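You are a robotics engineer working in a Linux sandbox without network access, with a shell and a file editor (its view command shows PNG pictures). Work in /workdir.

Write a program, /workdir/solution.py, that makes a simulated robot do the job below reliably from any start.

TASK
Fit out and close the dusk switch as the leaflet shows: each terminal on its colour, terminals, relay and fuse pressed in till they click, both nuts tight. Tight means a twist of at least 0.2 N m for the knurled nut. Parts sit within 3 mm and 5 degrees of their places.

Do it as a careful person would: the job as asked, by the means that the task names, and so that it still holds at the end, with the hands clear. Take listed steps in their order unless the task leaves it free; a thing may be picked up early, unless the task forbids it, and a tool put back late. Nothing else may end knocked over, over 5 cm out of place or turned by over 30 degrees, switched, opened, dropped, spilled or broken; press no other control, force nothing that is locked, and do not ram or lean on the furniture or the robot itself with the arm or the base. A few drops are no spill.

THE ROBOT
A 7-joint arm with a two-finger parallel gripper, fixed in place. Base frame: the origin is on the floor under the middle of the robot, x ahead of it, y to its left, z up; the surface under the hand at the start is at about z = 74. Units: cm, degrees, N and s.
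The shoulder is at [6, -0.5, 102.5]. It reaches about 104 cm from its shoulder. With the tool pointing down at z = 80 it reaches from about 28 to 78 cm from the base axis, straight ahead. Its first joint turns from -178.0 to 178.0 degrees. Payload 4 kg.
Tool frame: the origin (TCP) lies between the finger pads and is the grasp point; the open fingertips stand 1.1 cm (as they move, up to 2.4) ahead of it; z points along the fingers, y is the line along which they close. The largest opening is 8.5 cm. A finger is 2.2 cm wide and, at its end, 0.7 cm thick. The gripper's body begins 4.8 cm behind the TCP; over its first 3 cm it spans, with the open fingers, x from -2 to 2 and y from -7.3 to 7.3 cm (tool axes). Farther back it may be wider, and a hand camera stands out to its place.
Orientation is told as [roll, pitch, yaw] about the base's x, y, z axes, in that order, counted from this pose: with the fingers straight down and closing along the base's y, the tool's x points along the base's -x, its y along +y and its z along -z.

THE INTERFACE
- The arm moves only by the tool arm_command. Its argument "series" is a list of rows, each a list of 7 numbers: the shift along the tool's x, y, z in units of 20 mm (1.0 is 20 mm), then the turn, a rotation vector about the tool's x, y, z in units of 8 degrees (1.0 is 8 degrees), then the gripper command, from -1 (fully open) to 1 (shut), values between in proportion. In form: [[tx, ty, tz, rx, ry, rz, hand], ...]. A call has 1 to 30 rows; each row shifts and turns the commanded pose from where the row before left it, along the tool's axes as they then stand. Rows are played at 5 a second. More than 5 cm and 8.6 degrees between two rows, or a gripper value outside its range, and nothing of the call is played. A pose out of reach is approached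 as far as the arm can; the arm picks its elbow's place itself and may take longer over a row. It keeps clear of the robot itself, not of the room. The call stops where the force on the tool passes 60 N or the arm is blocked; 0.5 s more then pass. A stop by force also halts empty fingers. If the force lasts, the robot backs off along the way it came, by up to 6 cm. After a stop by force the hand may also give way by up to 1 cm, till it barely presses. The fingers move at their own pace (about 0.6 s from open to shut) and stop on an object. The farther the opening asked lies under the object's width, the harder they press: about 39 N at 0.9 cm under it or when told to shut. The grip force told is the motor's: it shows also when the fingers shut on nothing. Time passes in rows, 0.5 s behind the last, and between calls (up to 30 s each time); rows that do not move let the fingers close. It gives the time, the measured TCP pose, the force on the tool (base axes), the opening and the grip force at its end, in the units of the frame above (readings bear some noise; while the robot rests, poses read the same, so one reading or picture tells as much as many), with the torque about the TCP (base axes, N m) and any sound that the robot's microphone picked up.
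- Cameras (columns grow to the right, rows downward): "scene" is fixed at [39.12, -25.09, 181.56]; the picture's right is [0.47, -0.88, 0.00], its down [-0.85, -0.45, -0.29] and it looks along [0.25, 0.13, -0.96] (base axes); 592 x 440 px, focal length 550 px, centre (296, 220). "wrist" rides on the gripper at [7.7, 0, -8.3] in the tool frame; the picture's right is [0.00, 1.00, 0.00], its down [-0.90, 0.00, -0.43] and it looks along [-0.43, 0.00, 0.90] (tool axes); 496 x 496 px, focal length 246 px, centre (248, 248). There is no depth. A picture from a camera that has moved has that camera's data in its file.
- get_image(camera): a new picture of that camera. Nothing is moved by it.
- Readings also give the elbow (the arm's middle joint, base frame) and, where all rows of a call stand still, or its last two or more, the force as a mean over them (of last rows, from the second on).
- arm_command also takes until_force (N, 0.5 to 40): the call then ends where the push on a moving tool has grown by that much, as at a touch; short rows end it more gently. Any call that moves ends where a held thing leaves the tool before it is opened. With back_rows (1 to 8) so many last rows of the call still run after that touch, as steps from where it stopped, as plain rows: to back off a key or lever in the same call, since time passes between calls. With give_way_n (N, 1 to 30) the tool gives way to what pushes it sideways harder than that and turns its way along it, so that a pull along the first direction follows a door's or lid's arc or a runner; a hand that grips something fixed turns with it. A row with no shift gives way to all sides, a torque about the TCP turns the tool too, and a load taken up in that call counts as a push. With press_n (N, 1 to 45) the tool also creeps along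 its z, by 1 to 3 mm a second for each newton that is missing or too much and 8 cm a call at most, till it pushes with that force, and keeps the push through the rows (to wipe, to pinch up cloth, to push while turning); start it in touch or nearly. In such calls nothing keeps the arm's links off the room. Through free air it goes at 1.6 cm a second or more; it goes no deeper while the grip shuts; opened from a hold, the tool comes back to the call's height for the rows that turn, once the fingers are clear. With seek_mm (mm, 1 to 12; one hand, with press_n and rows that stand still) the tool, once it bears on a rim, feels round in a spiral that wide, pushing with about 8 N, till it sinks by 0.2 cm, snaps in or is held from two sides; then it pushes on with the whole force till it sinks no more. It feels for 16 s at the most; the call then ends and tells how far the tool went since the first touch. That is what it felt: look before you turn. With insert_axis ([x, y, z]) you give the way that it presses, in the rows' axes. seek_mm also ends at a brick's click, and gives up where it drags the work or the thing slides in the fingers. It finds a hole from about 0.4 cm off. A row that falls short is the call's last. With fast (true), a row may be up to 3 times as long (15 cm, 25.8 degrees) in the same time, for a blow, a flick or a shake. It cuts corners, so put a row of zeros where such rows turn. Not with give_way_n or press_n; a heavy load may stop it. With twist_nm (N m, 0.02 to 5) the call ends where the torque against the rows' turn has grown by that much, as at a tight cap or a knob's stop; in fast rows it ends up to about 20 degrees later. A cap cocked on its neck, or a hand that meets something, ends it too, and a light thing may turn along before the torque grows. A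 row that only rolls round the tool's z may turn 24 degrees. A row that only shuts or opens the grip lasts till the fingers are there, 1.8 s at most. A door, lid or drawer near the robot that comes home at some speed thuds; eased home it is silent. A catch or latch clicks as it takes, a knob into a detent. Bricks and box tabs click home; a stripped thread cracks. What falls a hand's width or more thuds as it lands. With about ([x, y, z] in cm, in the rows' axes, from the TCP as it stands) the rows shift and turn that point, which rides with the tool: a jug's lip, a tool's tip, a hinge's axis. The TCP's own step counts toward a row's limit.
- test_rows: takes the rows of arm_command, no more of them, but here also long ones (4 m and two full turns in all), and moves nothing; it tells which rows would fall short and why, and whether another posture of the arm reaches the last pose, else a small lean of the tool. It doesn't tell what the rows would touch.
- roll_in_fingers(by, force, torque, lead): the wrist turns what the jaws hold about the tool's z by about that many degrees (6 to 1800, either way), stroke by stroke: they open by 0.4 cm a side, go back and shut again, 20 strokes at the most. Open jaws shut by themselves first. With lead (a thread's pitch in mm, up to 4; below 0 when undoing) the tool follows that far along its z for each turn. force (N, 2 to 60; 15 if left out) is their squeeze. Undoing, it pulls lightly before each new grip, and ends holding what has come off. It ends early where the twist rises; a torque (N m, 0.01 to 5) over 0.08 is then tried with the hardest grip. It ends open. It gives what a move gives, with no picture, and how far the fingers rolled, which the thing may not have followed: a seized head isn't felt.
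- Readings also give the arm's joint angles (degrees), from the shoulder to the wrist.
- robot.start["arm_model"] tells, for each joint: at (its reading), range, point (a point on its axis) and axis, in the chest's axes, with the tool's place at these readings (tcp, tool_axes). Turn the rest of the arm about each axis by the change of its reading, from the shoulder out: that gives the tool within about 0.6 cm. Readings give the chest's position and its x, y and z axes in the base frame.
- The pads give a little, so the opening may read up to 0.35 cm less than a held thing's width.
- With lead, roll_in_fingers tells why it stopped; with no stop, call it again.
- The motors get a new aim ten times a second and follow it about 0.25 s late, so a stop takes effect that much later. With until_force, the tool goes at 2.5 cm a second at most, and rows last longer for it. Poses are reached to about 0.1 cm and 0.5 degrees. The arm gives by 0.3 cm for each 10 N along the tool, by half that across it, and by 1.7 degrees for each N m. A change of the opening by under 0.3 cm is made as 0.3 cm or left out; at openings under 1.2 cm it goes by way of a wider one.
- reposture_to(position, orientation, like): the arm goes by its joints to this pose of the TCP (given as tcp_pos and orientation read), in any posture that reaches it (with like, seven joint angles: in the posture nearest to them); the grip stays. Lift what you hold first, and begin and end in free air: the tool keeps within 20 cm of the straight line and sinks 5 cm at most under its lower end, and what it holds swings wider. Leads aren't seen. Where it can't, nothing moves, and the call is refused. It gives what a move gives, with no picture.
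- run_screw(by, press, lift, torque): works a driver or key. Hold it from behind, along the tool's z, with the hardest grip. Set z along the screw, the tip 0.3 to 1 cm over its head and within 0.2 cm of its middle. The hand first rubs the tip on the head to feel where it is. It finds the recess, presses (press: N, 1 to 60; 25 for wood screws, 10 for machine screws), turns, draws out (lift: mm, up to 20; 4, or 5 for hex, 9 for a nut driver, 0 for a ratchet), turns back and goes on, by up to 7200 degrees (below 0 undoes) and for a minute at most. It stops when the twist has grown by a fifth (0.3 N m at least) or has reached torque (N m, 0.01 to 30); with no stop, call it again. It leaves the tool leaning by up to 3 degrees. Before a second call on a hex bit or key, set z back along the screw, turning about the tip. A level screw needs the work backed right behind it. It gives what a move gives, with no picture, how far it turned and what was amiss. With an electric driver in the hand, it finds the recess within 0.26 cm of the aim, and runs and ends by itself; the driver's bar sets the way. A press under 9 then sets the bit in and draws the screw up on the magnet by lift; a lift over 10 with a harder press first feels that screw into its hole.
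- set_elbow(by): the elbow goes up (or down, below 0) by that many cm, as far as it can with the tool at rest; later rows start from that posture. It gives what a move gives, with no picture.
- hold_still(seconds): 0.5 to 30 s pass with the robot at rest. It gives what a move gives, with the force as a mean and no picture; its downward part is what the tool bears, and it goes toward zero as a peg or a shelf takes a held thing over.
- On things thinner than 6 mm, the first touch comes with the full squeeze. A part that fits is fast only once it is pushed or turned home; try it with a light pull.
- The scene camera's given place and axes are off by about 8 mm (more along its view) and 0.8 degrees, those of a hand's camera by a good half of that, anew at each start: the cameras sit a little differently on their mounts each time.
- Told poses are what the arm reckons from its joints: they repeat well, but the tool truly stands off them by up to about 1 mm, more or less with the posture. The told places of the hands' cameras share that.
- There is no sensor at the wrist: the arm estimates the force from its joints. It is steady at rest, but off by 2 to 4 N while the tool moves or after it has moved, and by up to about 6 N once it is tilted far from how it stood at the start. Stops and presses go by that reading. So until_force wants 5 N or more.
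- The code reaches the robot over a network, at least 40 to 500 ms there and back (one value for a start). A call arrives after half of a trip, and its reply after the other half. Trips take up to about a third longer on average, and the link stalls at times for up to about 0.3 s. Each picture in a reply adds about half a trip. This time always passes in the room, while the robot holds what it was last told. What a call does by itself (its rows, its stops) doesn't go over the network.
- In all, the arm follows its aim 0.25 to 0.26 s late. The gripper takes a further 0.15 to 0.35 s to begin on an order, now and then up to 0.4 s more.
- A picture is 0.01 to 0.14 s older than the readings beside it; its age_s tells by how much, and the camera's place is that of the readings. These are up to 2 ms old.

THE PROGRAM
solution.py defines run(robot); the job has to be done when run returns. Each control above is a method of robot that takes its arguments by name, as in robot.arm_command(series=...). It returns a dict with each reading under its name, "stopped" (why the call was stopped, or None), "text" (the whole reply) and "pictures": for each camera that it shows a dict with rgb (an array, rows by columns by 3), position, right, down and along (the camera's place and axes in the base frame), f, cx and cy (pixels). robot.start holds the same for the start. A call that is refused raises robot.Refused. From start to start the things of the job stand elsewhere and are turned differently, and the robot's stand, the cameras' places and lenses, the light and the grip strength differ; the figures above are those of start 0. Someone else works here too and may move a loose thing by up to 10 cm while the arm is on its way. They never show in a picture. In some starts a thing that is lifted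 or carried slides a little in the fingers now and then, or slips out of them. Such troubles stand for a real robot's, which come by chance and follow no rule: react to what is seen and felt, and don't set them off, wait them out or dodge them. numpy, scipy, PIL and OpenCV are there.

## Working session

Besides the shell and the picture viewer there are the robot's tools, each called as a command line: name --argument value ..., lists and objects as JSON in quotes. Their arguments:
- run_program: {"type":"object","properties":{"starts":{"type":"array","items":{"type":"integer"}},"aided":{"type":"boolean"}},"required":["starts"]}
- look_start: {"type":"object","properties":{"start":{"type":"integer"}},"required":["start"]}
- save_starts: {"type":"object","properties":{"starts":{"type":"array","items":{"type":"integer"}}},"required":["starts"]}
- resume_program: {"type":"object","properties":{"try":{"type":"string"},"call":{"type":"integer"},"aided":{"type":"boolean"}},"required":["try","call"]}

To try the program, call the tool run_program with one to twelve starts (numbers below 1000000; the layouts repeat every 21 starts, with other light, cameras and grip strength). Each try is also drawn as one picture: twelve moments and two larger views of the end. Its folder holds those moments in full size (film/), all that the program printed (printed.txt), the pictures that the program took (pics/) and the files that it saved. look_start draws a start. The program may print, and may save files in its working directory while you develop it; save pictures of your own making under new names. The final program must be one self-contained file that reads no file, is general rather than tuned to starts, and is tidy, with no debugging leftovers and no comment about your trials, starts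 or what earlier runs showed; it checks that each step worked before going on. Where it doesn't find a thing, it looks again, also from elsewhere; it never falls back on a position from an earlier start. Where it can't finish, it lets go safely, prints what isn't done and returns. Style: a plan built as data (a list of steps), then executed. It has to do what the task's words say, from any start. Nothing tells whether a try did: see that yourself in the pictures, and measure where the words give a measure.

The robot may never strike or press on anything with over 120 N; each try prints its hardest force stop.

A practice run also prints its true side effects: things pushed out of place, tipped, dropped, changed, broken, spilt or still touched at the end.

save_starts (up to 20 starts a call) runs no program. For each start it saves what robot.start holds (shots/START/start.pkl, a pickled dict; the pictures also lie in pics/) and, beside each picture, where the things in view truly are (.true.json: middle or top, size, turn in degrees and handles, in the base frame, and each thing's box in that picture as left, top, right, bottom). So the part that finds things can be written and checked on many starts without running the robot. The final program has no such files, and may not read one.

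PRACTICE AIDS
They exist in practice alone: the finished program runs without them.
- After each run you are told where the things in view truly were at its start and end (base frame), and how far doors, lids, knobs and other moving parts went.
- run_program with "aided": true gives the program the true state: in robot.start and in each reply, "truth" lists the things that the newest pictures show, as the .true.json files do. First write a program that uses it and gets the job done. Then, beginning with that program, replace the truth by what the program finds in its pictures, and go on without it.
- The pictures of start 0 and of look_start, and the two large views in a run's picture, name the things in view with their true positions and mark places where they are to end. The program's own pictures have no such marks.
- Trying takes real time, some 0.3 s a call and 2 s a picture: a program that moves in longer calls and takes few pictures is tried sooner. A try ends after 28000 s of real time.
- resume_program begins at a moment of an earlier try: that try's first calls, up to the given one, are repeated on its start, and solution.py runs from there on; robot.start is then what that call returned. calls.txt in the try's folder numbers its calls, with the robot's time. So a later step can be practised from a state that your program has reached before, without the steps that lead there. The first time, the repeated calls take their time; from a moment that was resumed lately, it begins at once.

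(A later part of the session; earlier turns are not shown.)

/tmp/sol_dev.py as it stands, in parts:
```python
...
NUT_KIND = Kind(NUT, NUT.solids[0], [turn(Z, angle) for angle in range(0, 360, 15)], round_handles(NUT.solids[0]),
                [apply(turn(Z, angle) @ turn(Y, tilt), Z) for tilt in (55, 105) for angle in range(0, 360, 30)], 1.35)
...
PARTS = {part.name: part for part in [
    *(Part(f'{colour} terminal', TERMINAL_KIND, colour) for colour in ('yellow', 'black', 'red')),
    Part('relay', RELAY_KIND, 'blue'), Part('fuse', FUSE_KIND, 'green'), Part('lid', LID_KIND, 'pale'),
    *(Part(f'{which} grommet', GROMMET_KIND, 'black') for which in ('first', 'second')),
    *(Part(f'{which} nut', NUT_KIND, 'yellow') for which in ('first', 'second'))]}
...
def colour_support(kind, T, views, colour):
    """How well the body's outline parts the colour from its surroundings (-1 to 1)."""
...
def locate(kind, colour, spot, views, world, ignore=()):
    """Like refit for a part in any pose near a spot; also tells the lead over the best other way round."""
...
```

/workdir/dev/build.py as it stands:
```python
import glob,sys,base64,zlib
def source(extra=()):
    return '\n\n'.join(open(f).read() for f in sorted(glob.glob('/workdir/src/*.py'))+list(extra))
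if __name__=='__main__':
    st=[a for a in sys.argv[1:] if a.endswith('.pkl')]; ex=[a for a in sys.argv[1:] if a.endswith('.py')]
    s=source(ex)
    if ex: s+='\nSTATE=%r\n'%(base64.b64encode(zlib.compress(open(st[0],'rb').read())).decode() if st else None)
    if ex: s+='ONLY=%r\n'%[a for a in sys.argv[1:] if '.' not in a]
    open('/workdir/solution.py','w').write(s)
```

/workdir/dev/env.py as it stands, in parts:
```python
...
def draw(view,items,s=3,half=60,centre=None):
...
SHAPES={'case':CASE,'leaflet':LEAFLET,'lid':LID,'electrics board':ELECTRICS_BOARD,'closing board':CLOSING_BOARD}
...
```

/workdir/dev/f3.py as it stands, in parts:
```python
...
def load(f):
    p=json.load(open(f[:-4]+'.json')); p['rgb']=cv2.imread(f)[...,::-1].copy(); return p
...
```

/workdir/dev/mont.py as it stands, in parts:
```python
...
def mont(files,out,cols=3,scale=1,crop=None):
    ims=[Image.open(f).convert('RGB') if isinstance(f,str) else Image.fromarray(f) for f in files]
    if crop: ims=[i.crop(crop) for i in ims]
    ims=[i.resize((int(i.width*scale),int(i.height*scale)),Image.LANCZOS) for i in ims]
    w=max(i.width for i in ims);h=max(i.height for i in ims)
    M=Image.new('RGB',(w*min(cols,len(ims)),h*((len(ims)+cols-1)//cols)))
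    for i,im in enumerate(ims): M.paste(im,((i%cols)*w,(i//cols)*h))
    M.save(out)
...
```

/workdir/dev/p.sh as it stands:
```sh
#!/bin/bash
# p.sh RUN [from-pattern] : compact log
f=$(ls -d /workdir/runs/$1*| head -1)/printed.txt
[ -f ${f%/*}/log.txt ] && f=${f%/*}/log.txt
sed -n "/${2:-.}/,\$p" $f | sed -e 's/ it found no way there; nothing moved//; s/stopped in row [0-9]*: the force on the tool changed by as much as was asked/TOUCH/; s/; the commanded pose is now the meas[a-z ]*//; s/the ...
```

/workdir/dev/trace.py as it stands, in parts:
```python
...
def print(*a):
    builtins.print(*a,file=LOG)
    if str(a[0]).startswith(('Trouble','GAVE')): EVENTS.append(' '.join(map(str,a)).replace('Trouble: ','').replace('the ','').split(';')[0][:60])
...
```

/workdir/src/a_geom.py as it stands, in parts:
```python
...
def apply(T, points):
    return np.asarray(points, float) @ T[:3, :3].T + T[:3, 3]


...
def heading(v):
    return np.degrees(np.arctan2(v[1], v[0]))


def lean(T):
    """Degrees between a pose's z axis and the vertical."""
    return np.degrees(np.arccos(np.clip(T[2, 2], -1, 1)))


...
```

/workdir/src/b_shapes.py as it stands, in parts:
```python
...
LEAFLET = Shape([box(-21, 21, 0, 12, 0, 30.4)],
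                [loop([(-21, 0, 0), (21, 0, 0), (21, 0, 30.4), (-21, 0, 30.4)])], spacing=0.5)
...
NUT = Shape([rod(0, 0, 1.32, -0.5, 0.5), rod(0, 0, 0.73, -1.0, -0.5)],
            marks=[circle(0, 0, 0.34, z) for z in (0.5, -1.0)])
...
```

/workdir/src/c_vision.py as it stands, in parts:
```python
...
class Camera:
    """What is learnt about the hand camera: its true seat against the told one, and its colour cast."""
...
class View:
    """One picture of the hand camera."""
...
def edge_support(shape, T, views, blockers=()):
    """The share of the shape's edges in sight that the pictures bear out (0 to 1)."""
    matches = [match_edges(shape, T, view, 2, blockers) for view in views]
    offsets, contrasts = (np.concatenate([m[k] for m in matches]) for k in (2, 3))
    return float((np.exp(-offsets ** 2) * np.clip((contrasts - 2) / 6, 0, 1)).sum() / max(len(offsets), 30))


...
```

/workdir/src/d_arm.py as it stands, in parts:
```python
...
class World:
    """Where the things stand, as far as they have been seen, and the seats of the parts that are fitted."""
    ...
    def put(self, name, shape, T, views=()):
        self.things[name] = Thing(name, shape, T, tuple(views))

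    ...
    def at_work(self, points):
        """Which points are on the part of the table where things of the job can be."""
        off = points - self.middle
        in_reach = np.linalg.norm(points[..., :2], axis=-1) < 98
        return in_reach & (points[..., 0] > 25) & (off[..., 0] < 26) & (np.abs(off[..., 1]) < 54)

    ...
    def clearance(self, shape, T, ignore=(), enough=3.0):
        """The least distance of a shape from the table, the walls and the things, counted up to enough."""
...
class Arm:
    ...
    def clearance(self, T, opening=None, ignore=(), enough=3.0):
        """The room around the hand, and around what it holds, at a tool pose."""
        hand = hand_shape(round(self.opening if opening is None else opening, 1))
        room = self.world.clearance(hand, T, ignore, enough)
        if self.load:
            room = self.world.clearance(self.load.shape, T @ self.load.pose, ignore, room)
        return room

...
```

```bash
cd /workdir; cat src/b_shapes.py src/c_vision.py; cat dev/env.py dev/xlook.py
```

```text
# ----------------------------------------------------------------------------- the things of the job
BAYS_X = (-0.4, -2.1, -3.8)
STUD_Y, STUD_TOP = 5.6, 8.1
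FLOOR, BAY_TOP, SOCKET_TOP, NOTCH_FOOT, WALL_TOP = 1.6, 2.5, 2.8, 2.4, 4.0
RELAY_XY, FUSE_XY, NOTCH_X = (3.0, 1.5), (3.0, -2.2), 6.8
BOARD_TOP, POCKET_TOP = 0.87, 2.0
FUSE_POCKET = shift(4.5, 5, POCKET_TOP + 1.08)


def case_shape():
    solids = [block(0, 0, 17, 13.6, 0, 0.95), block(0, 0, 14, 9, 0, FLOOR),
              block(*RELAY_XY, 3.24, 2.64, 0, SOCKET_TOP), block(*FUSE_XY, 3.24, 1.44, 0, SOCKET_TOP)]
    edges = [rectangle(0, 0, 17.03, 13.58, 0.95), rectangle(BAYS_X[1], 0, 5.24, 3.25, BAY_TOP),
             rectangle(*RELAY_XY, 3.25, 2.64, SOCKET_TOP), rectangle(*FUSE_XY, 3.24, 1.44, SOCKET_TOP),
             rectangle(RELAY_XY[0], RELAY_XY[1] + 0.6, 0.55, 0.15, SOCKET_TOP)]
    for x in BAYS_X:
        edges += [rectangle(x, 0, 1.2, 2.6, BAY_TOP), rectangle(x, 0, 1.2, 5.58, FLOOR + 0.01)]
    for s in (-1, 1):
        rim = [(-7, 4.5), (7, 4.5), (7, 0.8), (6.6, 0.8), (6.6, 4.1), (-6.6, 4.1), (-6.6, 0.8), (-7, 0.8)]
        solids += [block(0, 4.3 * s, 14, 0.4, 0, WALL_TOP), block(NOTCH_X * s, 0, 0.4, 9, 0, NOTCH_FOOT),
                   block(NOTCH_X * s, 2.65, 0.4, 3.7, 0, WALL_TOP), block(NOTCH_X * s, -2.65, 0.4, 3.7, 0, WALL_TOP),
                   rod(0, STUD_Y * s, 0.72, 0, 5.92), rod(0, STUD_Y * s, 0.25, 5.92, STUD_TOP),
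                   block(BAYS_X[1], 1.47 * s, 5.2, 0.26, 0, BAY_TOP),
                   block(BAYS_X[1] + 2.47 * s, 0, 0.26, 3.2, 0, BAY_TOP),
                   block(BAYS_X[1] + 0.85 * s, 0, 0.42, 3.2, 0, BAY_TOP)]
        edges += [loop([(x, y * s, WALL_TOP) for x, y in rim]), rectangle(NOTCH_X * s, 0, 0.4, 1.6, NOTCH_FOOT),
                  circle(0, STUD_Y * s, 0.72, 5.92),
                  rectangle(RELAY_XY[0] + 0.7 * s, RELAY_XY[1] - 0.3, 0.15, 0.55, SOCKET_TOP),
                  rectangle(FUSE_XY[0] + 0.8 * s, FUSE_XY[1], 0.85, 0.15, SOCKET_TOP)]
    return Shape(solids, edges, spacing=0.25)


def lid_shape():
    body, collar = block(0, 0, 14, 9, 0, 2.8), rod(0, 0, 1.6, 2.8, 4.4)
    ears = [rod(0, s * STUD_Y, 1.15, 1.95, 2.75) for s in (-1, 1)]
    rims = [circle(0, s * STUD_Y, r, 2.75) for s in (-1, 1) for r in (1.15, 0.34)]
    return Shape([body, collar, *ears, rod(0, 0, 0.9, 4.4, 5.4)], [outline(body), outline(collar), *rims], spacing=0.25)


def board_shape(pockets):
    solids = [block(0, 0, 22, 28, 0, BOARD_TOP)]
    edges = [rectangle(0, 0, 22, 28, BOARD_TOP)]
    for x, y, top, (wide, long), (hole_wide, hole_long) in pockets:
        for s in (-1, 1):
            solids += [box(x + s * hole_wide / 2, x + s * wide / 2, y - long / 2, y + long / 2, 0, top),
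                       box(x - wide / 2, x + wide / 2, y + s * hole_long / 2, y + s * long / 2, 0, top)]
        edges += [outline(block(x, y, wide, long, BOARD_TOP, top)), rectangle(x, y, hole_wide, hole_long, top)]
    return Shape(solids, edges, spacing=0.3)


def chamfered(x, wx, wy, half, inset, rise):
    """The solids and edges of a block whose foot is chamfered."""
    cuts = [rectangle(x, 0, wx - 2 * i, wy - 2 * i, z)[:, 0] for i, z in ((0, half), (0, rise - half), (inset, -half))]
    return [block(x, 0, wx, wy, rise - half, half), block(x, 0, wx - 2 * inset, wy - 2 * inset, -half, 0)], prism(*cuts)


def terminal_shape():
    solids, edges = chamfered(0, 1.2, 2.6, 1.5, 0.155, 0.165)
    return Shape(solids, [edges], [circle(0, y, 0.36, 1.5) for y in (-0.7, 0.7)])


def grommet_shape():
    waist = [(0.25, 0.77), (0.25, 1.2), (0.65, 1.2), (0.65, -1.2), (0.25, -1.2), (0.25, -0.77)]
    solids = [block(0, 0, 0.5, 1.54, -0.55, 0.98)]
    edges = [loop([(s * x, s * y, 0.98) for s in (1, -1) for x, y in waist]),
             np.delete(outline(solids[0]), range(4, 8), 0)]
    for s in (-1, 1):
        flange, flange_edges = chamfered(0.45 * s, 0.4, 2.4, 0.98, 0.1, 0.2)
        solids += flange
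        edges += [flange_edges[4:], *(circle(0, 0.1, r, 0.66 * s)[..., [2, 0, 1]] for r in (0.28, 0.51))]
    return Shape(solids, edges)


CASE = case_shape()
LID = lid_shape()
CLOSING_BOARD = board_shape([])
ELECTRICS_BOARD = board_shape([(x, -6, 1.7, (2.92, 4.32), (1.35, 2.75)) for x in (-6, 0, 6)] +
                              [(-4, 5, POCKET_TOP, (3.3, 3.1), (1.75, 1.55)),
                               (*FUSE_POCKET[:2, 3], POCKET_TOP, (4.1, 1.82), (2.52, 0.22))])
LEAFLET = Shape([box(-21, 21, 0, 12, 0, 30.4)],
                [loop([(-21, 0, 0), (21, 0, 0), (21, 0, 30.4), (-21, 0, 30.4)])], spacing=0.5)
TERMINAL = terminal_shape()
RELAY = Shape([block(0, 0, 2.56, 2.16, -1.38, 1.38), block(0, 0.6, 0.54, 0.16, -2.38, -1.38),
               *(block(x, -0.3, 0.16, 0.54, -2.38, -1.38) for x in (-0.7, 0.7))],
              marks=[loop([(0, 1.02, 1.39), (-0.62, 0.03, 1.39), (0.62, 0.03, 1.39)])])
FUSE = Shape([block(0, 0, 2.86, 0.85, -1.08, 1.08), *(block(x, 0, 0.83, 0.1, -2.1, -1.08) for x in (-0.8, 0.8))])
GROMMET = grommet_shape()
NUT = Shape([rod(0, 0, 1.32, -0.5, 0.5), rod(0, 0, 0.73, -1.0, -0.5)],
            marks=[circle(0, 0, 0.34, z) for z in (0.5, -1.0)])


def fingertip(opening):
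    """How far the fingertips stand ahead of the TCP."""
    return np.sqrt(5.75 ** 2 - (opening / 2 - 0.55) ** 2) - 3.3


def finger_solids(opening):
    tip, h = fingertip(opening), opening / 2
    return [box(-wide, wide, s * (h + inner), s * (h + outer), tip - back, tip - front) for s in (-1, 1)
            for wide, inner, outer, front, back in
            ((1.1, 0, 0.72, 0, 3.75), (0.8, 0.7, 1.35, 0.9, 3.75), (1.4, 0.1, 2.6, 3.75, 5.8))]


@functools.cache
def hand_shape(opening):
    """The hand, its camera and the wrist in the tool frame; all but the fingers with some room to spare."""
    tip = fingertip(opening)
    return Shape(finger_solids(opening) + [
        block(0, 0, 4.2, opening + 7.4, tip - 7.5, tip - 4.4), block(0, 0, 4.6, 14.8, -9.5, -4.6),
        rod(0, 0, 4.6, -14, -7.6), rod(0, 0, 5.2, -36, -14), box(4, 10.6, -2.8, 2.8, -13, -6.9),
        box(0, 8.5, -5.2, 5.2, -20, -13)], spacing=0.5)
# ----------------------------------------------------------------------------- pictures and edge fitting
FLAT = (3, 3, 0, 0, 0, 0.5)
LEVEL = (1, 1, 0.3, 0, 0, 0.5)
FREE = (1, 1, 1, 0.5, 0.5, 0.5)

# Conditions on log(red / green), log(green / blue) and log(brightness) that all have to be positive.
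TINTS = {
    'red': lambda a, b, v: [(a - 0.6 * b - 0.25) / 0.1],
    'yellow': lambda a, b, v: [np.maximum((b - 0.54) / 0.1, np.minimum((v - 0.62) / 0.1, 0.3)),
                               (b - 1.2 * a + 0.1) / 0.1],
    'green': lambda a, b, v: [(-a - 0.04) / 0.06, (b + 0.02) / 0.06],
    'blue': lambda a, b, v: [(-b - 0.1) / 0.05, (-a - 0.04) / 0.06],
    'black': lambda a, b, v: [(0.16 - a - b - 0.05 * np.minimum(v + 1, 0)) / 0.07, (0.1 - v) / 0.3,
                              (a + 0.17) / 0.06, (b + 0.17) / 0.06],
    'pale': lambda a, b, v: [(0.18 - a - b) / 0.08, (v + 0.3) / 0.3, (a + b + 0.25) / 0.08],
    'board': lambda a, b, v: [(b - 0.215) / 0.05, (v + 0.4) / 0.3],
}


@dataclass
class Thing:
    name: str
    shape: Shape
    pose: np.ndarray
    views: tuple = ()


class Camera:
    """What is learnt about the hand camera: its true seat against the told one, and its colour cast."""

    def __init__(self):
        self.seat = np.eye(4)
        self.grey = np.full(3, 128.0)

    def balance(self, views, table_points, blockers=()):
        """Takes the colour of a neutral grey from the wood of the table."""
        wood = [sample(view.rgb, view.pixels(table_points)[None])[0, in_sight(view, table_points, blockers)]
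                for view in views]
        self.grey = np.median(np.concatenate(wood), axis=0) * (0.82, 0.94, 1.13)


class View:
    """One picture of the hand camera."""

    def __init__(self, picture, camera, tool, opening):
        axes = np.array([picture['right'], picture['down'], picture['along']], float).T
        self.told = pose(Rotation.from_matrix(axes).as_matrix(), picture['position'])
        self.camera, self.tool = camera, tool
        self.f, self.centre = picture['f'], np.array([picture['cx'], picture['cy']]) - 0.5
        self.rgb = cv2.GaussianBlur(picture['rgb'].astype(np.float32), (0, 0), 0.6)
        self.tints, self.novelty = {}, 1
        self.free = np.zeros(self.rgb.shape[:2], np.uint8)
        self.free[3:int(self.centre[1] + 0.34 * self.f), 3:-3] = 1
        between = int(min(opening / 2, 1.5) * self.f / 13)
        self.free[3:int(self.centre[1] + 0.62 * self.f),
                  int(self.centre[0]) - between:int(self.centre[0]) + between + 2] = 1
        for solid in finger_solids(opening):
            grown = solid + [0, 0, 0, 0.1, 0.1, 0.1, 0]
            corners = self.pixels(apply(tool, outline(grown).reshape(-1, 3)))
            cv2.fillConvexPoly(self.free, cv2.convexHull(np.round(corners).astype(np.int32)), 0)

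    @property
    def pose(self):
        return self.told @ self.camera.seat

    @property
    def eye(self):
        return self.pose[:3, 3]

    def pixels(self, points):
        P = apply(inv(self.pose), points)
        return P[..., :2] / np.maximum(P[..., 2:], 0.1) * self.f + self.centre

    def shows(self, pixels):
        u, v = np.moveaxis(np.clip(np.round(pixels), 0, np.array(self.free.shape[::-1]) - 1).astype(int), -1, 0)
        return self.free[v, u] > 0

    def tint(self, colour):
        """How surely each pixel has that colour, from -1 to 1; 0 where the hand hides it."""
        key = (colour, *self.camera.grey)
        if key not in self.tints:
            r, g, b = np.moveaxis(np.log(self.rgb / self.camera.grey + 0.04), 2, 0)
            sure = np.clip(np.min(TINTS[colour](r - g, g - b, g), axis=0), -1, 1)
            self.tints[key] = (np.minimum(sure, self.novelty) * self.free).astype(np.float32)
        return self.tints[key]

    def grain(self):
        """The direction of the edge at each pixel, as cosine and sine of twice its angle; faint edges count less."""
        grey = np.log(self.rgb + 10).mean(2)
        du, dv = cv2.Sobel(grey, -1, 1, 0) / 8, cv2.Sobel(grey, -1, 0, 1) / 8
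        slope = np.hypot(du, dv) + 1e-6
        weight = np.minimum(slope / 0.05, 1) * self.free / slope ** 2
        return np.dstack([dv * dv - du * du, -2 * du * dv]) * weight[..., None]

    def discount(self, earlier, then, now):
        """Leaves a colour only to what has changed in the case since a like picture; then and now are its poses."""
        square = rectangle(0, 0, 12, 12, 2.5)[:, 0]
        corners = np.float32([earlier.pixels(apply(then, square)), self.pixels(apply(now, square))])
        warp = cv2.getPerspectiveTransform(*corners)
        before, free = (cv2.warpPerspective(image, warp, self.free.shape[::-1])
                        for image in (earlier.rgb, earlier.free))
        before, after, near = np.log(before + 6), np.log(self.rgb + 6), np.ones((2, 2))
        change = np.maximum(after - cv2.dilate(before, near), cv2.erode(before, near) - after).max(2)
        self.tints, self.novelty = {}, np.clip((change - 0.18) / 0.08, -1, 1) * free

    def find_edges(self, pixels, normals, reach):
        """Offset along each normal to the most likely colour edge, and that edge's contrast."""
        steps = np.arange(-reach - 1, reach + 1.01, 0.5)
        lines = pixels[:, None] + steps[None, :, None] * normals[:, None]
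        across = normals[:, None, ::-1] * [-1, 1]
        profile = sum(sample(self.rgb, lines + k * across, cv2.INTER_CUBIC) for k in (-1, 0, 1)) / 3
        slope = np.linalg.norm(profile[:, 2:] - profile[:, :-2], axis=2)
        before, here, after = slope[:, :-2], slope[:, 1:-1], slope[:, 2:]
        merit = here * (here >= after) * (here > before) * np.exp(-1.5 * (steps[2:-2] / reach) ** 2)
        at = np.arange(len(merit)), merit.argmax(1)
        fine = 0.25 * (before[at] - after[at]) / np.minimum(before[at] - 2 * here[at] + after[at], -1e-6)
        return steps[2:-2][at[1]] + np.clip(fine, -0.5, 0.5), here[at] * (merit[at] > 0)


def sample(image, pixels, method=cv2.INTER_LINEAR):
    """Image values at pixels given as an array of rows by columns by 2."""
    return cv2.remap(image, pixels.astype(np.float32), None, method, borderMode=cv2.BORDER_REPLICATE)


def in_sight(view, points, blockers):
    seen = view.shows(view.pixels(points))
    for thing in blockers:
        back = inv(thing.pose)
        seen[seen] = ~thing.shape.hides(apply(back, view.eye), apply(back, points[seen]))
    return seen


def match_edges(shape, T, view, reach, blockers):
    """The shape's edge points in sight, their normals in the picture, offsets to picture edges and contrasts."""
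    points, tangents = shape.seen_from(apply(inv(T), view.eye))
    points, tangents = apply(T, points), tangents @ T[:3, :3].T
    pixels = view.pixels(points)
    along = view.pixels(points + 0.1 * tangents) - pixels
    length = np.linalg.norm(along, axis=1)
    keep = in_sight(view, points, blockers) & (length * np.linalg.norm(points - view.eye, axis=1) > 0.03 * view.f)
    if not keep.any():
        return np.zeros((0, 3)), np.zeros((0, 2)), np.zeros(0), np.zeros(0)
    normals = along[keep, ::-1] * [-1, 1] / length[keep, None]
    return points[keep], normals, *view.find_edges(pixels[keep], normals, reach)


def edge_support(shape, T, views, blockers=()):
    """The share of the shape's edges in sight that the pictures bear out (0 to 1)."""
    matches = [match_edges(shape, T, view, 2, blockers) for view in views]
    offsets, contrasts = (np.concatenate([m[k] for m in matches]) for k in (2, 3))
    return float((np.exp(-offsets ** 2) * np.clip((contrasts - 2) / 6, 0, 1)).sum() / max(len(offsets), 30))


def edges_traced(shape, T, view):
    """How much of the picture's edges the shape accounts for, each counted once (in pixels of a broad line)."""
    points, normals, offsets, contrasts = match_edges(shape, T, view, 2, ())
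    traced = np.zeros(view.free.shape, np.float32)
    u, v = np.round(view.pixels(points) + offsets[:, None] * normals).astype(int).T
    np.maximum.at(traced, (v, u), np.exp(-offsets ** 2) * np.clip((contrasts - 2) / 6, 0, 1))
    return float(cv2.dilate(traced, np.ones((5, 5))).sum())


def fit_edges(shape, T, views, freedom, reaches=(4, 3, 2, 2, 1.5), blockers=(), axes=np.eye(3), calibrate=False):
    """Moves the pose till the shape's edges lie on those of the pictures.

    freedom is the expected error of the pose along and about the given axes (cm, radians); with calibrate the
    camera's seat is fitted as well.
    """
    basis = np.kron(np.eye(2), axes) * freedom
    seat_basis = np.diag([1, 1, 1, 0.02, 0.02, 0.02]) * calibrate
    total = np.zeros(12)
    for reach in reaches:
        rows, offsets, weights = [], [], []
        for view in views:
            points, normals, offset, contrast = match_edges(shape, T, view, reach, blockers)
            local = apply(inv(view.pose), points)
            pull = np.c_[normals, -(normals * local[:, :2]).sum(1) / local[:, 2]] * view.f / local[:, 2:]
            outer = pull @ view.pose[:3, :3].T
            rows.append(np.c_[np.c_[outer, np.cross(points - T[:3, 3], outer)] @ basis,
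                              -np.c_[pull, np.cross(local, pull)] @ seat_basis])
            offsets.append(offset)
            weights.append(np.clip((contrast - 3) / 25, 0, 1))
        J, offsets, weights = map(np.concatenate, (rows, offsets, weights))
        step = np.zeros(12)
        for scale in (reach, reach / 2, reach / 4, reach / 4):
            w = weights / (1 + ((offsets - J @ step) / scale) ** 2) / reach
            step = np.linalg.solve((J.T * w) @ J + np.eye(12), (J.T * w) @ offsets - total)
        total += step
        T = nudge(T, basis @ step[:6])
        if calibrate:
            views[0].camera.seat = views[0].camera.seat @ nudge(np.eye(4), seat_basis @ step[6:])
    return T
import sys,pickle,glob,json,time,os; sys.path.insert(0,'/workdir/dev')
import build; open('/tmp/sol_dev.py','w').write(build.source()); sys.path.insert(0,'/tmp')
sys.dont_write_bytecode=True
from sol_dev import *
import sol_dev as S
from mont import mont
np.set_printoptions(precision=2,suppress=True,linewidth=170)
def draw(view,items,s=3,half=60,centre=None):
    c=view.pixels(items[0][1][:3,3] if centre is None else np.array(centre,float))
    A=np.array([[s,0,(half-c[0])*s],[0,s,(half-c[1])*s]])
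    im=cv2.warpAffine(np.clip(view.rgb*(0.75+0.25*view.free[...,None]),0,255).astype('u1'),A,(int(2*half*s),int(2*half*s)),flags=cv2.INTER_CUBIC)
    for sh,T in items:
        P,_=sh.seen_from(apply(inv(T),view.eye))
        for u in view.pixels(apply(T,P))@A[:,:2].T+A[:,2]:
            cv2.circle(im,tuple(np.round(np.clip(u,-1e4,1e4)).astype(int)),0 if s<4 else 1,(255,0,255),-1)
    return im
def loadrun(d,cam=None):
    log,truth=pickle.load(open(d+'/log.pkl','rb')); cam=cam or Camera()
    F=sorted(glob.glob(d+'/pics/*wrist.png'))[1:]; assert len(F)==len(log),(len(F),len(log))
    class Lazy(dict):
        def __missing__(s,k):
            p=json.load(open(s['f'][:-4]+'.json')); p['rgb']=cv2.imread(s['f'])[...,::-1].copy()
            s['v']=View(p,cam,s['tool'],s['opening']); return s['v']
    return [Lazy(l,f=f) for l,f in zip(log,F)],truth,cam
RUNS=sorted(glob.glob('/workdir/runs/00[56]_start*'),key=lambda d:int(d.split('start')[1]))
SHAPES={'case':CASE,'leaflet':LEAFLET,'lid':LID,'electrics board':ELECTRICS_BOARD,'closing board':CLOSING_BOARD}
def setup(d):
    L,tr,cam=loadrun(d); seat,grey,P=pickle.load(open('/workdir/dev/big.pkl','rb'))[d]; cam.seat,cam.grey=seat,grey
    w=World()
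    for k,T in P.items(): w.put(k,SHAPES[k],T)
    w.middle=P['case'][:3,3]
    return L,tr,cam,w
NAMES={'rail terminal':(TERMINAL_KIND,['red','yellow','black']),'plug-in relay':(RELAY_KIND,['blue']),'plug-in fuse':(FUSE_KIND,['green']),'slide-in grommet':(GROMMET_KIND,['black']),'knurled nut':(NUT_KIND,['yellow'])}

def pic(f,cam,opening=2.4):
    p=json.load(open(f[:-4]+'.json')); p['rgb']=cv2.imread(f)[...,::-1].copy()
    T=pose(Rotation.from_matrix(np.array([p['right'],p['down'],p['along']]).T).as_matrix(),p['position'])
    return View(p,cam,T@inv(CAMERA_IN_TOOL),opening)
def state(f):
    st=pickle.load(open(f,'rb')); cam=Camera(); cam.seat,cam.grey=st['seat'],st['grey']; w=World()
    for k,T in st['world'].items(): w.put(k,{**SHAPES,**{k:p.kind.shape for k,p in PARTS.items()}}[k],T)
    w.middle=st['world']['case'][:3,3]; return st,cam,w
def run_(robot):
    job=make(robot,STATE); a=job.arm; sp=a.robot
    name=ONLY[0].replace('_',' '); spot=np.array([float(v.replace('p','.')) for v in ONLY[1:4]])
    if name=='lid': job.world.put('lid',LID,shift(spot-2*Z))
    else: job.world.things.pop(name)
    a.asked=4; views=list(job.scout.close_ups(spot,28 if name=='lid' else 17))
    dump(job.scout,'look',part=name,spot=spot,close=[vd(v) for v in views],start={k:v for k,v in job.first.items() if k not in('pictures','truth','text')})
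    builtins.print(len(views),'views')
```

```bash
cd /workdir; cat dev/tflip.py; echo ------; cat dev/trace.py; echo -----; cat dev/x1.py; echo ----; cat dev/xdrop.py; cat dev/mont.py; ls dev
```

```text
from insp import *
from multiprocessing import Pool
def go(run):
    out=[]
    for tag,part,T,views,w,tilt,merit in inspections(run):
        k=part.kind; B=best_way_round(k,part.colour,T,views,w)
        if not k.same(T,B,.01,.1): print('CHANGED',tag,part.name,gap(T,B))
        if k is RELAY_KIND and arrow_contrast(T,views): print(tag,round(lean(T)),'%.2f %.2f'%(arrow_contrast(T,views),arrow_contrast(T@turn(Z,180),views)),end=' | ',flush=True)
R=sorted(glob.glob('/workdir/runs/02[14]_start*'))
Pool(os.cpu_count()).map(go,R)
------
# dev tracing
import pickle,time,base64,zlib
np.set_printoptions(precision=2,suppress=True,linewidth=200)
import builtins,traceback
LOG=open('log.txt','w',buffering=1); EVENTS=[]
def print(*a):
    builtins.print(*a,file=LOG)
    if str(a[0]).startswith(('Trouble','GAVE')): EVENTS.append(' '.join(map(str,a)).replace('Trouble: ','').replace('the ','').split(';')[0][:60])
KNOWN={'stops so far','hardest press of base, trunk or arm so far','clock','tcp_pos','orientation','wrist_force','mean force','moment','gripper_width','finger_force','joint angles','elbow',"joints allow a turn about the tool's z of",'chest position','chest axes'}
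class Spy:
    def __init__(s,robot,n=0):
        s.r=robot; s.n=n; s.start=robot.start; s.Refused=robot.Refused; s.verbose=False; s.truth=None
    def __getattr__(s,k):
        def f(**a):
            try: r=getattr(s.r,k)(**a)
            except s.Refused as e:
                print(' REFUSED',k,e,'from',np.round(s.last['joint angles']),np.round(s.last['tcp_pos']),'to',np.round(a.get('like',0)),np.round(a.get('position',0))); raise
            s.n+=1
            if 'tcp_pos' in r: s.last=r
            if r.get('truth'): s.truth=r['truth']
            odd=[l for l in r['text'].split('\n') if l.strip() and l.split(':')[0] not in KNOWN]
            if (s.verbose or odd) and k!='get_image':
                print(f" #{s.n} {k[:4]}",{q:v for q,v in a.items() if q not in('series','like','position','orientation','insert_axis')} or '',np.array(r['tcp_pos']),'F',np.round(r['wrist_force']),'w',r['gripper_width'],' / '.join(odd).split('; the commanded')[0][:200] if len(odd)==1 else ' / '.join(o[:170] for o in odd))
            return r
        return f
def overlay(view,items,centre,s=3,half=70):
    c=view.pixels(np.array(centre,float)); A=np.array([[s,0,(half-c[0])*s],[0,s,(half-c[1])*s]])
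    im=cv2.warpAffine(np.clip(view.rgb*(0.7+0.3*view.free[...,None]),0,255).astype('u1'),A,(int(2*half*s),int(2*half*s)),flags=cv2.INTER_CUBIC)
    for (sh,T),col in zip(items,[(255,0,255),(0,255,255)]):
        for u in view.pixels(apply(T,sh.seen_from(apply(inv(T),view.eye))[0]))@A[:,:2].T+A[:,2]: cv2.circle(im,tuple(np.round(np.clip(u,-1e4,1e4)).astype(int)),1,col,-1)
    return im
def true_near(spy,p,word):
    c=[x for x in spy.truth or [] if word in x['name']]
    x=min(c,key=lambda x:np.linalg.norm(p-x['centre']),default=None)
    return f"true{np.array(x['centre'])-p} tilt{x['tilt']}" if x else ''
def wrap(cls,name,after=None,before=None):
    f=getattr(cls,name)
    def g(self,*a,**k):
        b=before(self,*a,**k) if before else None
        r=f(self,*a,**k)
        if after: after(self,r,b,*a,**k)
        return r
    setattr(cls,name,g)
def keep_view(self,r,b): self.last=r
wrap(Arm,'picture',keep_view)
def after_sight(self,r,b,part,move,host=None):
    a=self.arm; T=a.tool@a.load.pose; sp=a.robot; v=a.last
    d=a.load.pose@inv(b[0]); m=f"#{sp.n} sight {part.name} d{(a.load.pose-b[0])[:3,3]} ry{np.degrees(Rotation.from_matrix(d[:3,:3]).as_rotvec()[1]):.1f} e{edge_support(part.kind.shape,T,[v]):.2f} {true_near(sp,apply(T,part.kind.shape.middle),part.name.split()[-1])}/{lean(T):.0f}"
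    it=[(part.kind.shape,T)]
    if host:
        h=self.world.things[host]; it.append((h.shape,h.pose)); m+=f" host d{(h.pose-b[1])[:3,3]} {heading(h.pose[:3,0])-heading(b[1][:3,0]):.1f} e{edge_support(h.shape,h.pose,[v],[Thing('',part.kind.shape,T),*self.world.others(host)]):.2f}"
    print(m); cv2.imwrite(f'ov_{sp.n:04d}.png',overlay(v,it,T[:3,3],*((3,70) if part.name!='lid' else (1.2,175)))[...,::-1])
    pickle.dump(dict(told=v.told,seat=v.camera.seat,grey=v.camera.grey,rgb=v.rgb.astype('u1'),tool=v.tool,opening=a.opening,f=v.f,centre=v.centre,before=b[0],after=a.load.pose,part=part.name,host=host,world={k:t.pose for k,t in self.world.things.items()},truth=sp.truth),open(f'sight_{sp.n:04d}.pkl','wb'))
wrap(Hand,'sight',after_sight,lambda self,part,move,host=None:(self.arm.load.pose.copy(),self.world.things[host].pose.copy() if host else None))
def after_plan(self,m,b,part,seats):
    T=self.world.things[part.name].pose
    if not m: print('plan none: drag',part.name); EVENTS.append('drag'); return
    print(f"plan {part.name} at{T[:3,3]} lean{lean(T):.0f} w{m.width:.1f}/{m.opening:.1f}/{m.release:.1f} tilt {lean(T@m.grasp@DOWN):.0f}>{lean(m.goal@m.grasp@DOWN):.0f} goal{m.goal[:3,3]} lean{lean(m.goal):.0f}",'FINAL'*m.final+'PINCH'*m.pinch,'%.0fs'%(time.process_time()-b))
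wrap(Planner,'next_move',after_plan,lambda *a:time.process_time())
def save(job,tag):
    a=job.arm; n=a.robot.n
    pickle.dump(dict(n=n,world={k:t.pose for k,t in job.world.things.items()},seat=a.camera.seat,grey=a.camera.grey,asked=a.asked,load=a.load and (a.load.name,a.load.pose),fitted=job.scout.world.fitted,bays=job.scout.bays,start={k:v for k,v in job.first.items() if k not in('pictures','truth','text')}),open(f'state_{n}.pkl','wb'))
    print(f'== {tag} #{n} clock {a.reading["clock"]:.0f} cpu {time.process_time():.0f}')
ALL={'case':CASE,'leaflet':LEAFLET,**BOARDS,**{k:p.kind.shape for k,p in PARTS.items()}}
def make(robot,state=None):
    spy=Spy(robot)
    if state:
        st=pickle.loads(zlib.decompress(base64.b64decode(state))); spy.start=st['start']; spy.n=st['n']
    job=Job(spy); job.first=spy.start
    if state:
        a=job.arm; a.reading=robot.start if 'tcp_pos' in robot.start else a.reading
        for k,T in st['world'].items(): job.world.put(k,ALL[k],T)
        job.world.middle=st['world']['case'][:3,3]
        a.camera.seat,a.camera.grey,a.asked=st['seat'],st['grey'],st['asked']; job.scout.world.fitted,job.scout.bays=dict(st['fitted']),st['bays']
        if st['load']: a.load=Thing(st['load'][0],ALL[st['load'][0]],st['load'][1])
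    return job

def after_inspect(self,r,b,part):
    t=self.world.things.get(part.name); sp=self.arm.robot
    if t is None: print(f'#{sp.n} inspect {part.name} GONE from {b[:3,3]}'); return
    c=self.world.things['case'].pose; loc=(inv(c)@t.pose)[:3,3]
    m=refit(part.kind,part.colour,t.pose,t.views,self.world,[part.name],(0,)*6)[0]
    print(f"#{sp.n} inspect {part.name} m{m:.2f}/{len(t.views)} d{(t.pose-b)[:3,3]} lean{lean(t.pose):.1f}",f'incase{loc} yaw{heading((inv(c)@t.pose)[:3,0]):.1f}' if np.abs(loc[:2]).max()<8 else '',true_near(sp,apply(t.pose,part.kind.shape.middle),part.name.split()[-1]))
    cv2.imwrite(f'in_{sp.n:04d}.png',np.hstack([overlay(v,[(t.shape,t.pose)],t.pose[:3,3],*((2.5,45) if part.name!='lid' else (1,150))) for v in t.views[:4]])[...,::-1])
wrap(Scout,'inspect',after_inspect,lambda self,part:self.world.things[part.name].pose.copy())

def before_still(self,name,views):
    if name=='closing board':
        c=self.world.things['case']; s,T=best_fit(CASE,[c.pose],views,blockers=self.world.others('case')); print(f'#{self.arm.robot.n} round: case support {s:.2f}',np.round(gap(T,c.pose),2),'missing',[p.name for p in self.world.missing()] if len(self.world.missing())<8 else 'all')
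wrap(Scout,'track',None,before_still)
def after_ident(self,r,b,colour,spot,views=()):
    sp=self.arm.robot; new=[k for k in self.world.things if k not in b]
    print(f'#{sp.n} identify {colour} {spot}',*[f"{k} lean{lean(self.world.things[k].pose):.0f} {true_near(sp,apply(self.world.things[k].pose,PARTS[k].kind.shape.middle),k.split()[-1])}" for k in new] or ['no'])
wrap(Scout,'identify',after_ident,lambda self,*a,**k:set(self.world.things))
def before_follow(self,views):
    sh,lo=self.assembly(),self.world.loose(); T0=self.world.things['case'].pose; T=fit_edges(sh,T0,views,LEVEL,(6,4,3,2,1.5),lo)
    s=edge_support(sh,T,views,lo); print(f'#{self.arm.robot.n} follow {s:.2f}/{len(views)}',np.round(gap(T,T0),2))
    if s<=.48: EVENTS.append('refind case %.2f'%s)
wrap(Scout,'follow_case',None,before_follow)
-----
DROPS=False; PARTS_GONE=set()
def vd(v): return {k:(x.astype('u1') if k=='rgb' else x) for k,x in vars(v).items() if k not in('tints','camera','novelty')}
def dump(scout,tag,**k):
    a=scout.arm; pickle.dump(dict(k,world={n:t.pose for n,t in scout.world.things.items()},fitted=dict(scout.world.fitted),seat=a.camera.seat,grey=a.camera.grey,truth=a.robot.truth,missing=[p.name for p in scout.world.missing()]),open(f'{tag}_{a.robot.n:04d}.pkl','wb'))
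def run_(robot):
    job=make(robot,STATE); a=job.arm; sp=a.robot
    def loud(on): return lambda self,*x,**k:setattr(sp,'verbose',on)
    def after_align(self,r,b,part,move,host,h): sp.verbose=bool(host); sp.ref=r[:3,3]; sp.verbose and print('  goal tool',r[:3,3])
    wrap(Hand,'align',after_align,loud(False)); wrap(Hand,'let_go',loud(False)); wrap(Hand,'recover',None,loud(False))
    wrap(Hand,'press',loud(False),loud(True))
    def ch(self,part,move):
        if not -.15<a.opening-move.width<.15: print('  hold',a.opening,move.width,a.reading['finger_force'])
    wrap(Hand,'check_hold',None,ch)
    wrap(Job,'screw_on',None,loud(True))
    wrap(Job,'do',lambda self,r,b,step:save(job,step.part.name))
    if DROPS: arm_drops(job)
    if STATE: job.scout.record_case()
    if not STATE:
        a.go_home(); job.persist(job.scout.survey); print(job.scout.bays,[p.name for p in job.scout.world.missing()]); save(job,'survey')
    for step in make_plan(job.scout.bays):
        if (not ONLY or step.part.name.split()[-1] in ONLY) and step.part.name not in job.scout.world.fitted and not (job.persist(functools.partial(job.do,step)) and job.persist(job.scout.record_case)):
            print('GAVE UP',step.part.name)
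            break
            with contextlib.suppress(Trouble): job.hand.recover(); job.scout.view_case()
            PARTS_GONE.add(step.part.name); job.world.things.pop(step.part.name,None)
    job.withdraw(); builtins.print('fitted',len(job.scout.world.fitted),'calls',sp.n,'clock',a.reading['clock'],'cpu',round(time.process_time()),'MB',__import__('resource').getrusage(0).ru_maxrss//1024)
def run(robot):
    try: run_(robot)
    except Exception as e: print(traceback.format_exc()); builtins.print('CRASH',repr(e))
    builtins.print(' | '.join(EVENTS)[:600])
----
DROPS=True; ATTEMPTS=9; MOST_BUMPS=6
def arm_drops(job):
    a=job.arm; sp=a.robot; rng=np.random.default_rng(int(abs(sp.start['tcp_pos'][0])*1000)+1); seen=set()
    miss=World.missing; World.missing=lambda self:[p for p in miss(self) if p.name not in PARTS_GONE]
    fetch=Planner.fetch; dragged=set()
    def f(self,part,T):
        if part.name not in dragged and part.name=='fuse' and self.world.over_case(T[:3,3]): dragged.add(part.name); return None
        return fetch(self,part,T)
    Planner.fetch=f
    def before(self,part,move,host):
        if move.final and part.name not in seen:
            seen.add(part.name)
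            if rng.random()<{'lid':.8,'fuse':.8,'first nut':.6,'second nut':.6,'black terminal':.6}.get(part.name,.2):
                self.carry(move,part.kind.entry+0.4)
                a.line(shift(*rng.normal(size=2)*(1.2 if part.name=='fuse' else 2.0),1)@a.tool); a.grip(a.opening+1.5); a.rest(5); a.load=None; a.rise(6)
                print('DROP',part.name); raise Trouble('DROP '+part.name)
                refs=job.world.things['case'].views; now=[]
                for r in refs: a.travel(r.tool); now.append(a.picture())
                word=part.name.split()[-1]; known=[t.pose[:3,3] for t in job.world.others() if t.name in PARTS and t.name.endswith(word)]
                c=[x for x in sp.truth or [] if word in x['name'] and all(np.linalg.norm(k-x['centre'])>.7 for k in known)]
                x=min(c,key=lambda x:np.linalg.norm(job.world.middle-x['centre']),default=None); close=[]
                if x:
                    print(f"DROP {part.name} incase",apply(inv(job.world.things['case'].pose),x['centre']),'tilt',x['tilt'])
                    close=list(itertools.islice(job.scout.close_ups(np.array(x['centre']),17 if word!='lid' else 28),4))
                else: print('DROP',part.name,'unseen')
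                dump(job.scout,'drop',part=part.name,refs=[vd(v) for v in refs],now=[vd(v) for v in now],close=[vd(v) for v in close],true=x,start={k:v for k,v in job.first.items() if k not in('pictures','truth','text')})
                raise Trouble('DROP '+part.name)
    wrap(Hand,'insert',None,before)
import sys
from PIL import Image
def mont(files,out,cols=3,scale=1,crop=None):
    ims=[Image.open(f).convert('RGB') if isinstance(f,str) else Image.fromarray(f) for f in files]
    if crop: ims=[i.crop(crop) for i in ims]
    ims=[i.resize((int(i.width*scale),int(i.height*scale)),Image.LANCZOS) for i in ims]
    w=max(i.width for i in ims);h=max(i.height for i in ims)
    M=Image.new('RGB',(w*min(cols,len(ims)),h*((len(ims)+cols-1)//cols)))
    for i,im in enumerate(ims): M.paste(im,((i%cols)*w,(i//cols)*h))
    M.save(out)
if __name__=='__main__':
    import argparse
    p=argparse.ArgumentParser();p.add_argument('f',nargs='+');p.add_argument('-o',default='/tmp/m.png');p.add_argument('-c',type=int,default=3);p.add_argument('-s',type=float,default=1);p.add_argument('-x',type=int,nargs=4)
    a=p.parse_args();mont(a.f,a.o,a.c,a.s,a.x)
big.pkl
build.py
cal.pkl
cal.py
case.pkl
dimfit.py
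dims.py
dims2.py
dims3.py
drops.py
e1.py
e10.py
e2.py
e3.py
e4.py
e5.py
e6.py
e7.py
e8.py
e9.py
e_.py
ed.py
env.py
f2.py
f3.py
f4.py
fake.py
fitcase.py
ins.py
inside.py
insp.py
lib0.py
loc.pkl
m_tmp.py
mont.py
near.py
ortho.py
p.sh
prof.py
show.py
st.py
surv.py
t1.py
t19.py
t2.py
t20.py
t42.py
t45.py
t_.py
tbig.py
tblob.py
tboard.py
tcal.py
tcal2.py
tcal3.py
tface.py
tfalse.py
tfind.py
tfind2.py
tflip.py
tgrom.py
tlid.py
tlid2.py
tlid3.py
tlid4.py
tloc.py
tmap.py
tmem.py
tmem2.py
tnut.py
tnut2.py
tpinch.py
tpinch2.py
tplan.py
tplan2.py
trace.py
tround.py
troute.py
tseat.py
tsight.py
tsight2.py
tsight3.py
tsight4.py
tsight5.py
tstroke.py
ttab.py
ttrack.py
x1.py
x2.py
x_collect.py
xdrop.py
xlook.py
xres.py
```

```bash
cd /workdir/dev; cat > lk.py <<'E'
from env import *
def look(f):
    st=pickle.load(open(f,'rb')); cam=Camera(); cam.seat,cam.grey=st['seat'],st['grey']; w=World()
    for k,T in st['world'].items(): w.put(k,{**SHAPES,**{k:p.kind.shape for k,p in PARTS.items()}}[k],T)
    w.middle=st['world']['case'][:3,3]; w.fitted=st['fitted']
    views=[]
    for d in st['close']:
        v=View.__new__(View); v.__dict__.update(d); v.rgb=v.rgb.astype('f4'); v.camera=cam; v.tints={}; v.novelty=1; views.append(v)
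    return st,w,views
F={'flip':'/workdir/runs/037_start102/look_1950.pkl','rim':'/workdir/runs/038_start100/look_1291.pkl','lid':'/workdir/runs/039_start103/look_1089.pkl'}
E
cat > t50.py <<'E'
from lk import *
st,w,views=look(F['rim']); spot=st['spot']; print(spot,len(views),list(w.things))
print([x for x in st['truth'] if 'nut' in x['name']])
ims=[]
for n in (3,4,5,6):
    m,T,lead=locate(NUT_KIND,'yellow',spot,views[:n],w); print(n,m,T[:3,3],lean(T),lead,edge_support(NUT,T,views[:n]),colour_support(NUT_KIND,T,views[:n],'yellow'),w.clearance(NUT,T,()))
print(w.at_work(spot), w.things['leaflet'].pose)
mont([draw(v,[(NUT,T)],3,50) for v in views],'/tmp/m.png',3)
E
time python3 t50.py; cd ..; W=170 dev/p.sh 036_start100 'identify|Trouble|DROP|round' | tail -40
```

```text
[75.2 -3.6 74.9] 6 ['leaflet', 'case', 'electrics board', 'closing board', 'second nut', 'black terminal', 'red terminal', 'yellow terminal', 'relay', 'fuse', 'first grommet', 'second grommet', 'lid']
[{'name': 'knurled nut', 'centre': [75.5, -3.8, 75.3], 'size': [2.6, 2.6, 1.5], 'yaw': 158.0, 'tilt': 90, 'foot_top_z': [73.5, 77.1]}, {'name': 'knurled nut', 'centre': [46.8, -47.6, 75.6], 'size': [2.6, 2.6, 1.5], 'yaw': 89.0, 'tilt': 0, 'foot_top_z': [74.9, 76.4]}]
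3 0.6857858794460745 [75.61 -3.66 75.18] 88.07563763426788 0.11550722296337801 0.6248376915002328 0.79822993 -1.1767409505016104
4 0.6560754421815653 [75.61 -3.64 75.32] 90.0 0.08795386995344723 0.5918196663512404 0.795449 -1.1821658520349594
5 0.6761086273008572 [75.59 -3.64 75.32] 90.0 0.08568896662635228 0.5901198151748628 0.8245578 -1.1690728823959873
6 0.664795001159146 [75.57 -3.64 75.32] 90.0 0.035847495154952 0.5831261090317343 0.8113931 -1.1618057151303205
True [[  0.01   0.87   0.5   75.33]
 [ -1.     0.01  -0.   -14.49]
 [ -0.01  -0.5    0.87  75.34]
 [  0.     0.     0.     1.  ]]
real	1m27.878s
user	1m34.783s
sys	0m0.976s
```

View /tmp/m.png

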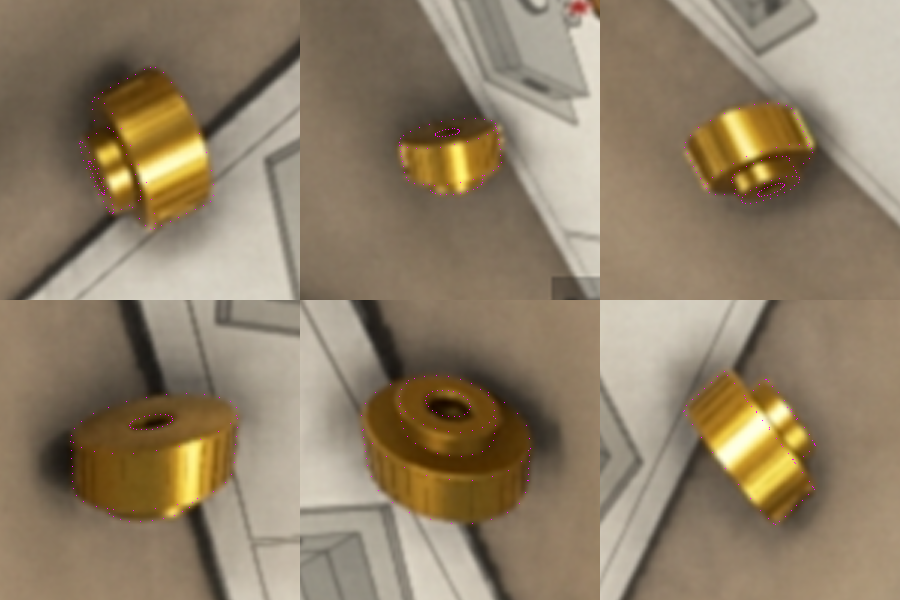

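```bash
cd /workdir/dev; cat > t51.py <<'E'
from lk import *
for d in sorted(glob.glob('/workdir/runs/036_start*')):
    f=sorted(glob.glob(d+'/sight_*.pkl'))
    tr=None
    for g in f:
        s=pickle.load(open(g,'rb')); T=s['world'].get('leaflet')
        c=[x for x in s['truth'] or [] if 'leaf' in x['name']]
        if c: tr=c[0]; break
    print(d[-8:],T[:3,3],apply(T,[0,0,15.2]),round(lean(T),1),round(heading(T[:3,0]),1),tr)
st,w,views=look(F['rim']); T=w.things['leaflet'].pose
mont([draw(v,[(LEAFLET,T)],1,200,st['spot']) for v in views],'/tmp/m.png',3)
E
time python3 t51.py; grep -n "class World" -A70 ../src/d_arm.py
```

```text
start100 [ 75.33 -14.49  75.34] [ 82.88 -14.52  88.53] 29.8 -89.3 {'name': 'dusk switch leaflet', 'centre': [86.3, -14.1, 87.3], 'size': [42.0, 19.3, 26.5], 'yaw': -90.0, 'tilt': 0, 'foot_top_z': [74.0, 100.5]}
start101 [75.62 -7.78 74.43] [83.18 -7.83 87.62] 29.8 -89.3 {'name': 'dusk switch leaflet', 'centre': [86.0, -7.6, 87.3], 'size': [42.0, 19.3, 26.5], 'yaw': -90.0, 'tilt': 0, 'foot_top_z': [74.0, 100.5]}
start102 [75.69  1.18 74.02] [83.31  1.11 87.17] 30.1 -89.6 {'name': 'dusk switch leaflet', 'centre': [85.1, 1.3, 87.3], 'size': [42.0, 19.3, 26.5], 'yaw': -90.0, 'tilt': 0, 'foot_top_z': [74.0, 100.5]}
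start103 [ 81.   -42.73  73.95] [ 88.96 -43.03  86.9 ] 31.6 -92.4 {'name': 'dusk switch leaflet', 'centre': [90.8, -43.2, 87.3], 'size': [42.0, 19.3, 26.5], 'yaw': -92.0, 'tilt': 0, 'foot_top_z': [74.0, 100.5]}
start104 [83.21 -5.71 74.3 ] [91.02 -5.83 87.33] 30.9 -90.4 {'name': 'dusk switch leaflet', 'centre': [92.0, -5.7, 87.3], 'size': [42.0, 19.3, 26.5], 'yaw': -90.0, 'tilt': 0, 'foot_top_z': [74.0, 100.5]}
start105 [ 81.64 -12.26  74.33] [ 89.17 -12.12  87.53] 29.7 -90.8 {'name': 'dusk switch leaflet', 'centre': [91.1, -12.1, 87.3], 'size': [42.0, 19.3, 26.5], 'yaw': -90.0, 'tilt': 0, 'foot_top_z': [74.0, 100.5]}
start106 [82.1  -4.75 74.07] [89.83 -4.59 87.15] 30.6 -88.8 {'name': 'dusk switch leaflet', 'centre': [90.9, -4.4, 87.3], 'size': [42.0, 19.3, 26.5], 'yaw': -89.0, 'tilt': 0, 'foot_top_z': [74.0, 100.5]}
_start97 [81.47  0.65 74.26] [89.31  1.03 87.28] 31.1 -87.0 {'name': 'dusk switch leaflet', 'centre': [90.9, 0.7, 87.3], 'size': [42.0, 19.3, 26.5], 'yaw': -88.0, 'tilt': 0, 'foot_top_z': [74.0, 100.5]}
_start98 [ 81.59 -20.43  73.62] [ 89.27 -20.3   86.74] 30.3 -90.6 {'name': 'dusk switch leaflet', 'centre': [91.3, -21.0, 87.3], 'size': [42.0, 19.3, 26.5], 'yaw': -90.0, 'tilt': 0, 'foot_top_z': [74.0, 100.5]}
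_start99 [81.17 -8.25 74.72] [88.95 -8.55 87.77] 30.8 -90.7 {'name': 'dusk switch leaflet', 'centre': [91.0, -8.4, 87.3], 'size': [42.0, 19.3, 26.5], 'yaw': -91.0, 'tilt': 0, 'foot_top_z': [74.0, 100.5]}
104:class World:
105-    """Where the things stand, as far as they have been seen, and the seats of the parts that are fitted."""
106-
107-    def __init__(self):
108-        self.things = {}
109-        self.fitted = {}
110-        self.middle = None
111-
112-    def put(self, name, shape, T, views=()):
113-        self.things[name] = Thing(name, shape, T, tuple(views))
114-
115-    def move(self, name, T):
116-        """Gives a thing a new pose; what is fitted to the case goes with it."""
117-        self.things[name].pose = T
118-        for part, seat in self.fitted.items():
119-            self.things[part].pose = self.things['case'].pose @ seat
120-
121-    def mark_fitted(self, part, seat):
122-        self.fitted[part.name] = seat
123-        self.put(part.name, part.kind.shape, self.things['case'].pose @ seat)
124-
125-    def missing(self):
126-        return [part for part in PARTS.values() if part.name not in self.things]
127-
128-    def loose(self):
129-        return [thing for thing in self.others(*self.fitted) if thing.name in PARTS]
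130-
131-    def others(self, *names):
132-        return [thing for name, thing in self.things.items() if name not in names]
133-
134-    def off_walls(self, points):
135-        """How far points are from what may stand behind and beside the table, in whose middle the case is."""
136-        if self.middle is None:
137-            return np.full(points.shape[:-1], np.inf)
138-        off = points - self.middle
139-        return np.minimum(36 - off[..., 0], 65 - np.abs(off[..., 1]))
140-
141-    def at_work(self, points):
142-        """Which points are on the part of the table where things of the job can be."""
143-        off = points - self.middle
144-        in_reach = np.linalg.norm(points[..., :2], axis=-1) < 98
145-        return in_reach & (points[..., 0] > 25) & (off[..., 0] < 26) & (np.abs(off[..., 1]) < 54)
146-
147-    def over_case(self, point):
148-        return bool((np.abs(apply(inv(self.things['case'].pose), point))[:2] < (8.8, 7.1)).all())
149-
150-    def ground(self, point):
151-        """The height of the table or board under a point."""
152-        boards = [thing for thing in self.others() if thing.name.endswith('board')]
153-        return TABLE + BOARD_TOP * any((np.abs(apply(inv(b.pose), point)) < b.shape.high)[:2].all() for b in boards)
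154-
155-    def clearance(self, shape, T, ignore=(), enough=3.0):
156-        """The least distance of a shape from the table, the walls and the things, counted up to enough."""
157-        things, back = self.others(*ignore), inv(T)
158-        corners = apply(T, shape.corners)
159-        least = min(enough, corners[:, 2].min() - TABLE, self.off_walls(corners).min())
160-        middles = np.reshape([apply(back @ thing.pose, thing.shape.middle) for thing in things], (-1, 3))
161-        for thing, away in zip(things, shape.distance(middles)):
162-            if least > -enough / 3 and away - thing.shape.radius < least:
163-                between = back @ thing.pose
164-                least = thing.shape.nearest(apply(inv(between), shape.probes), least)
165-                least = shape.nearest(apply(between, thing.shape.corners), least)
166-        return least
167-
168-
169-class Arm:
170-    """Moves the tool and keeps the newest readings."""
171-
172-    def __init__(self, robot, world):
173-        self.robot, self.world = robot, world
174-        self.kinematics = Kinematics(robot.start, world)
real	0m1.238s
user	0m1.302s
sys	0m0.132s
```

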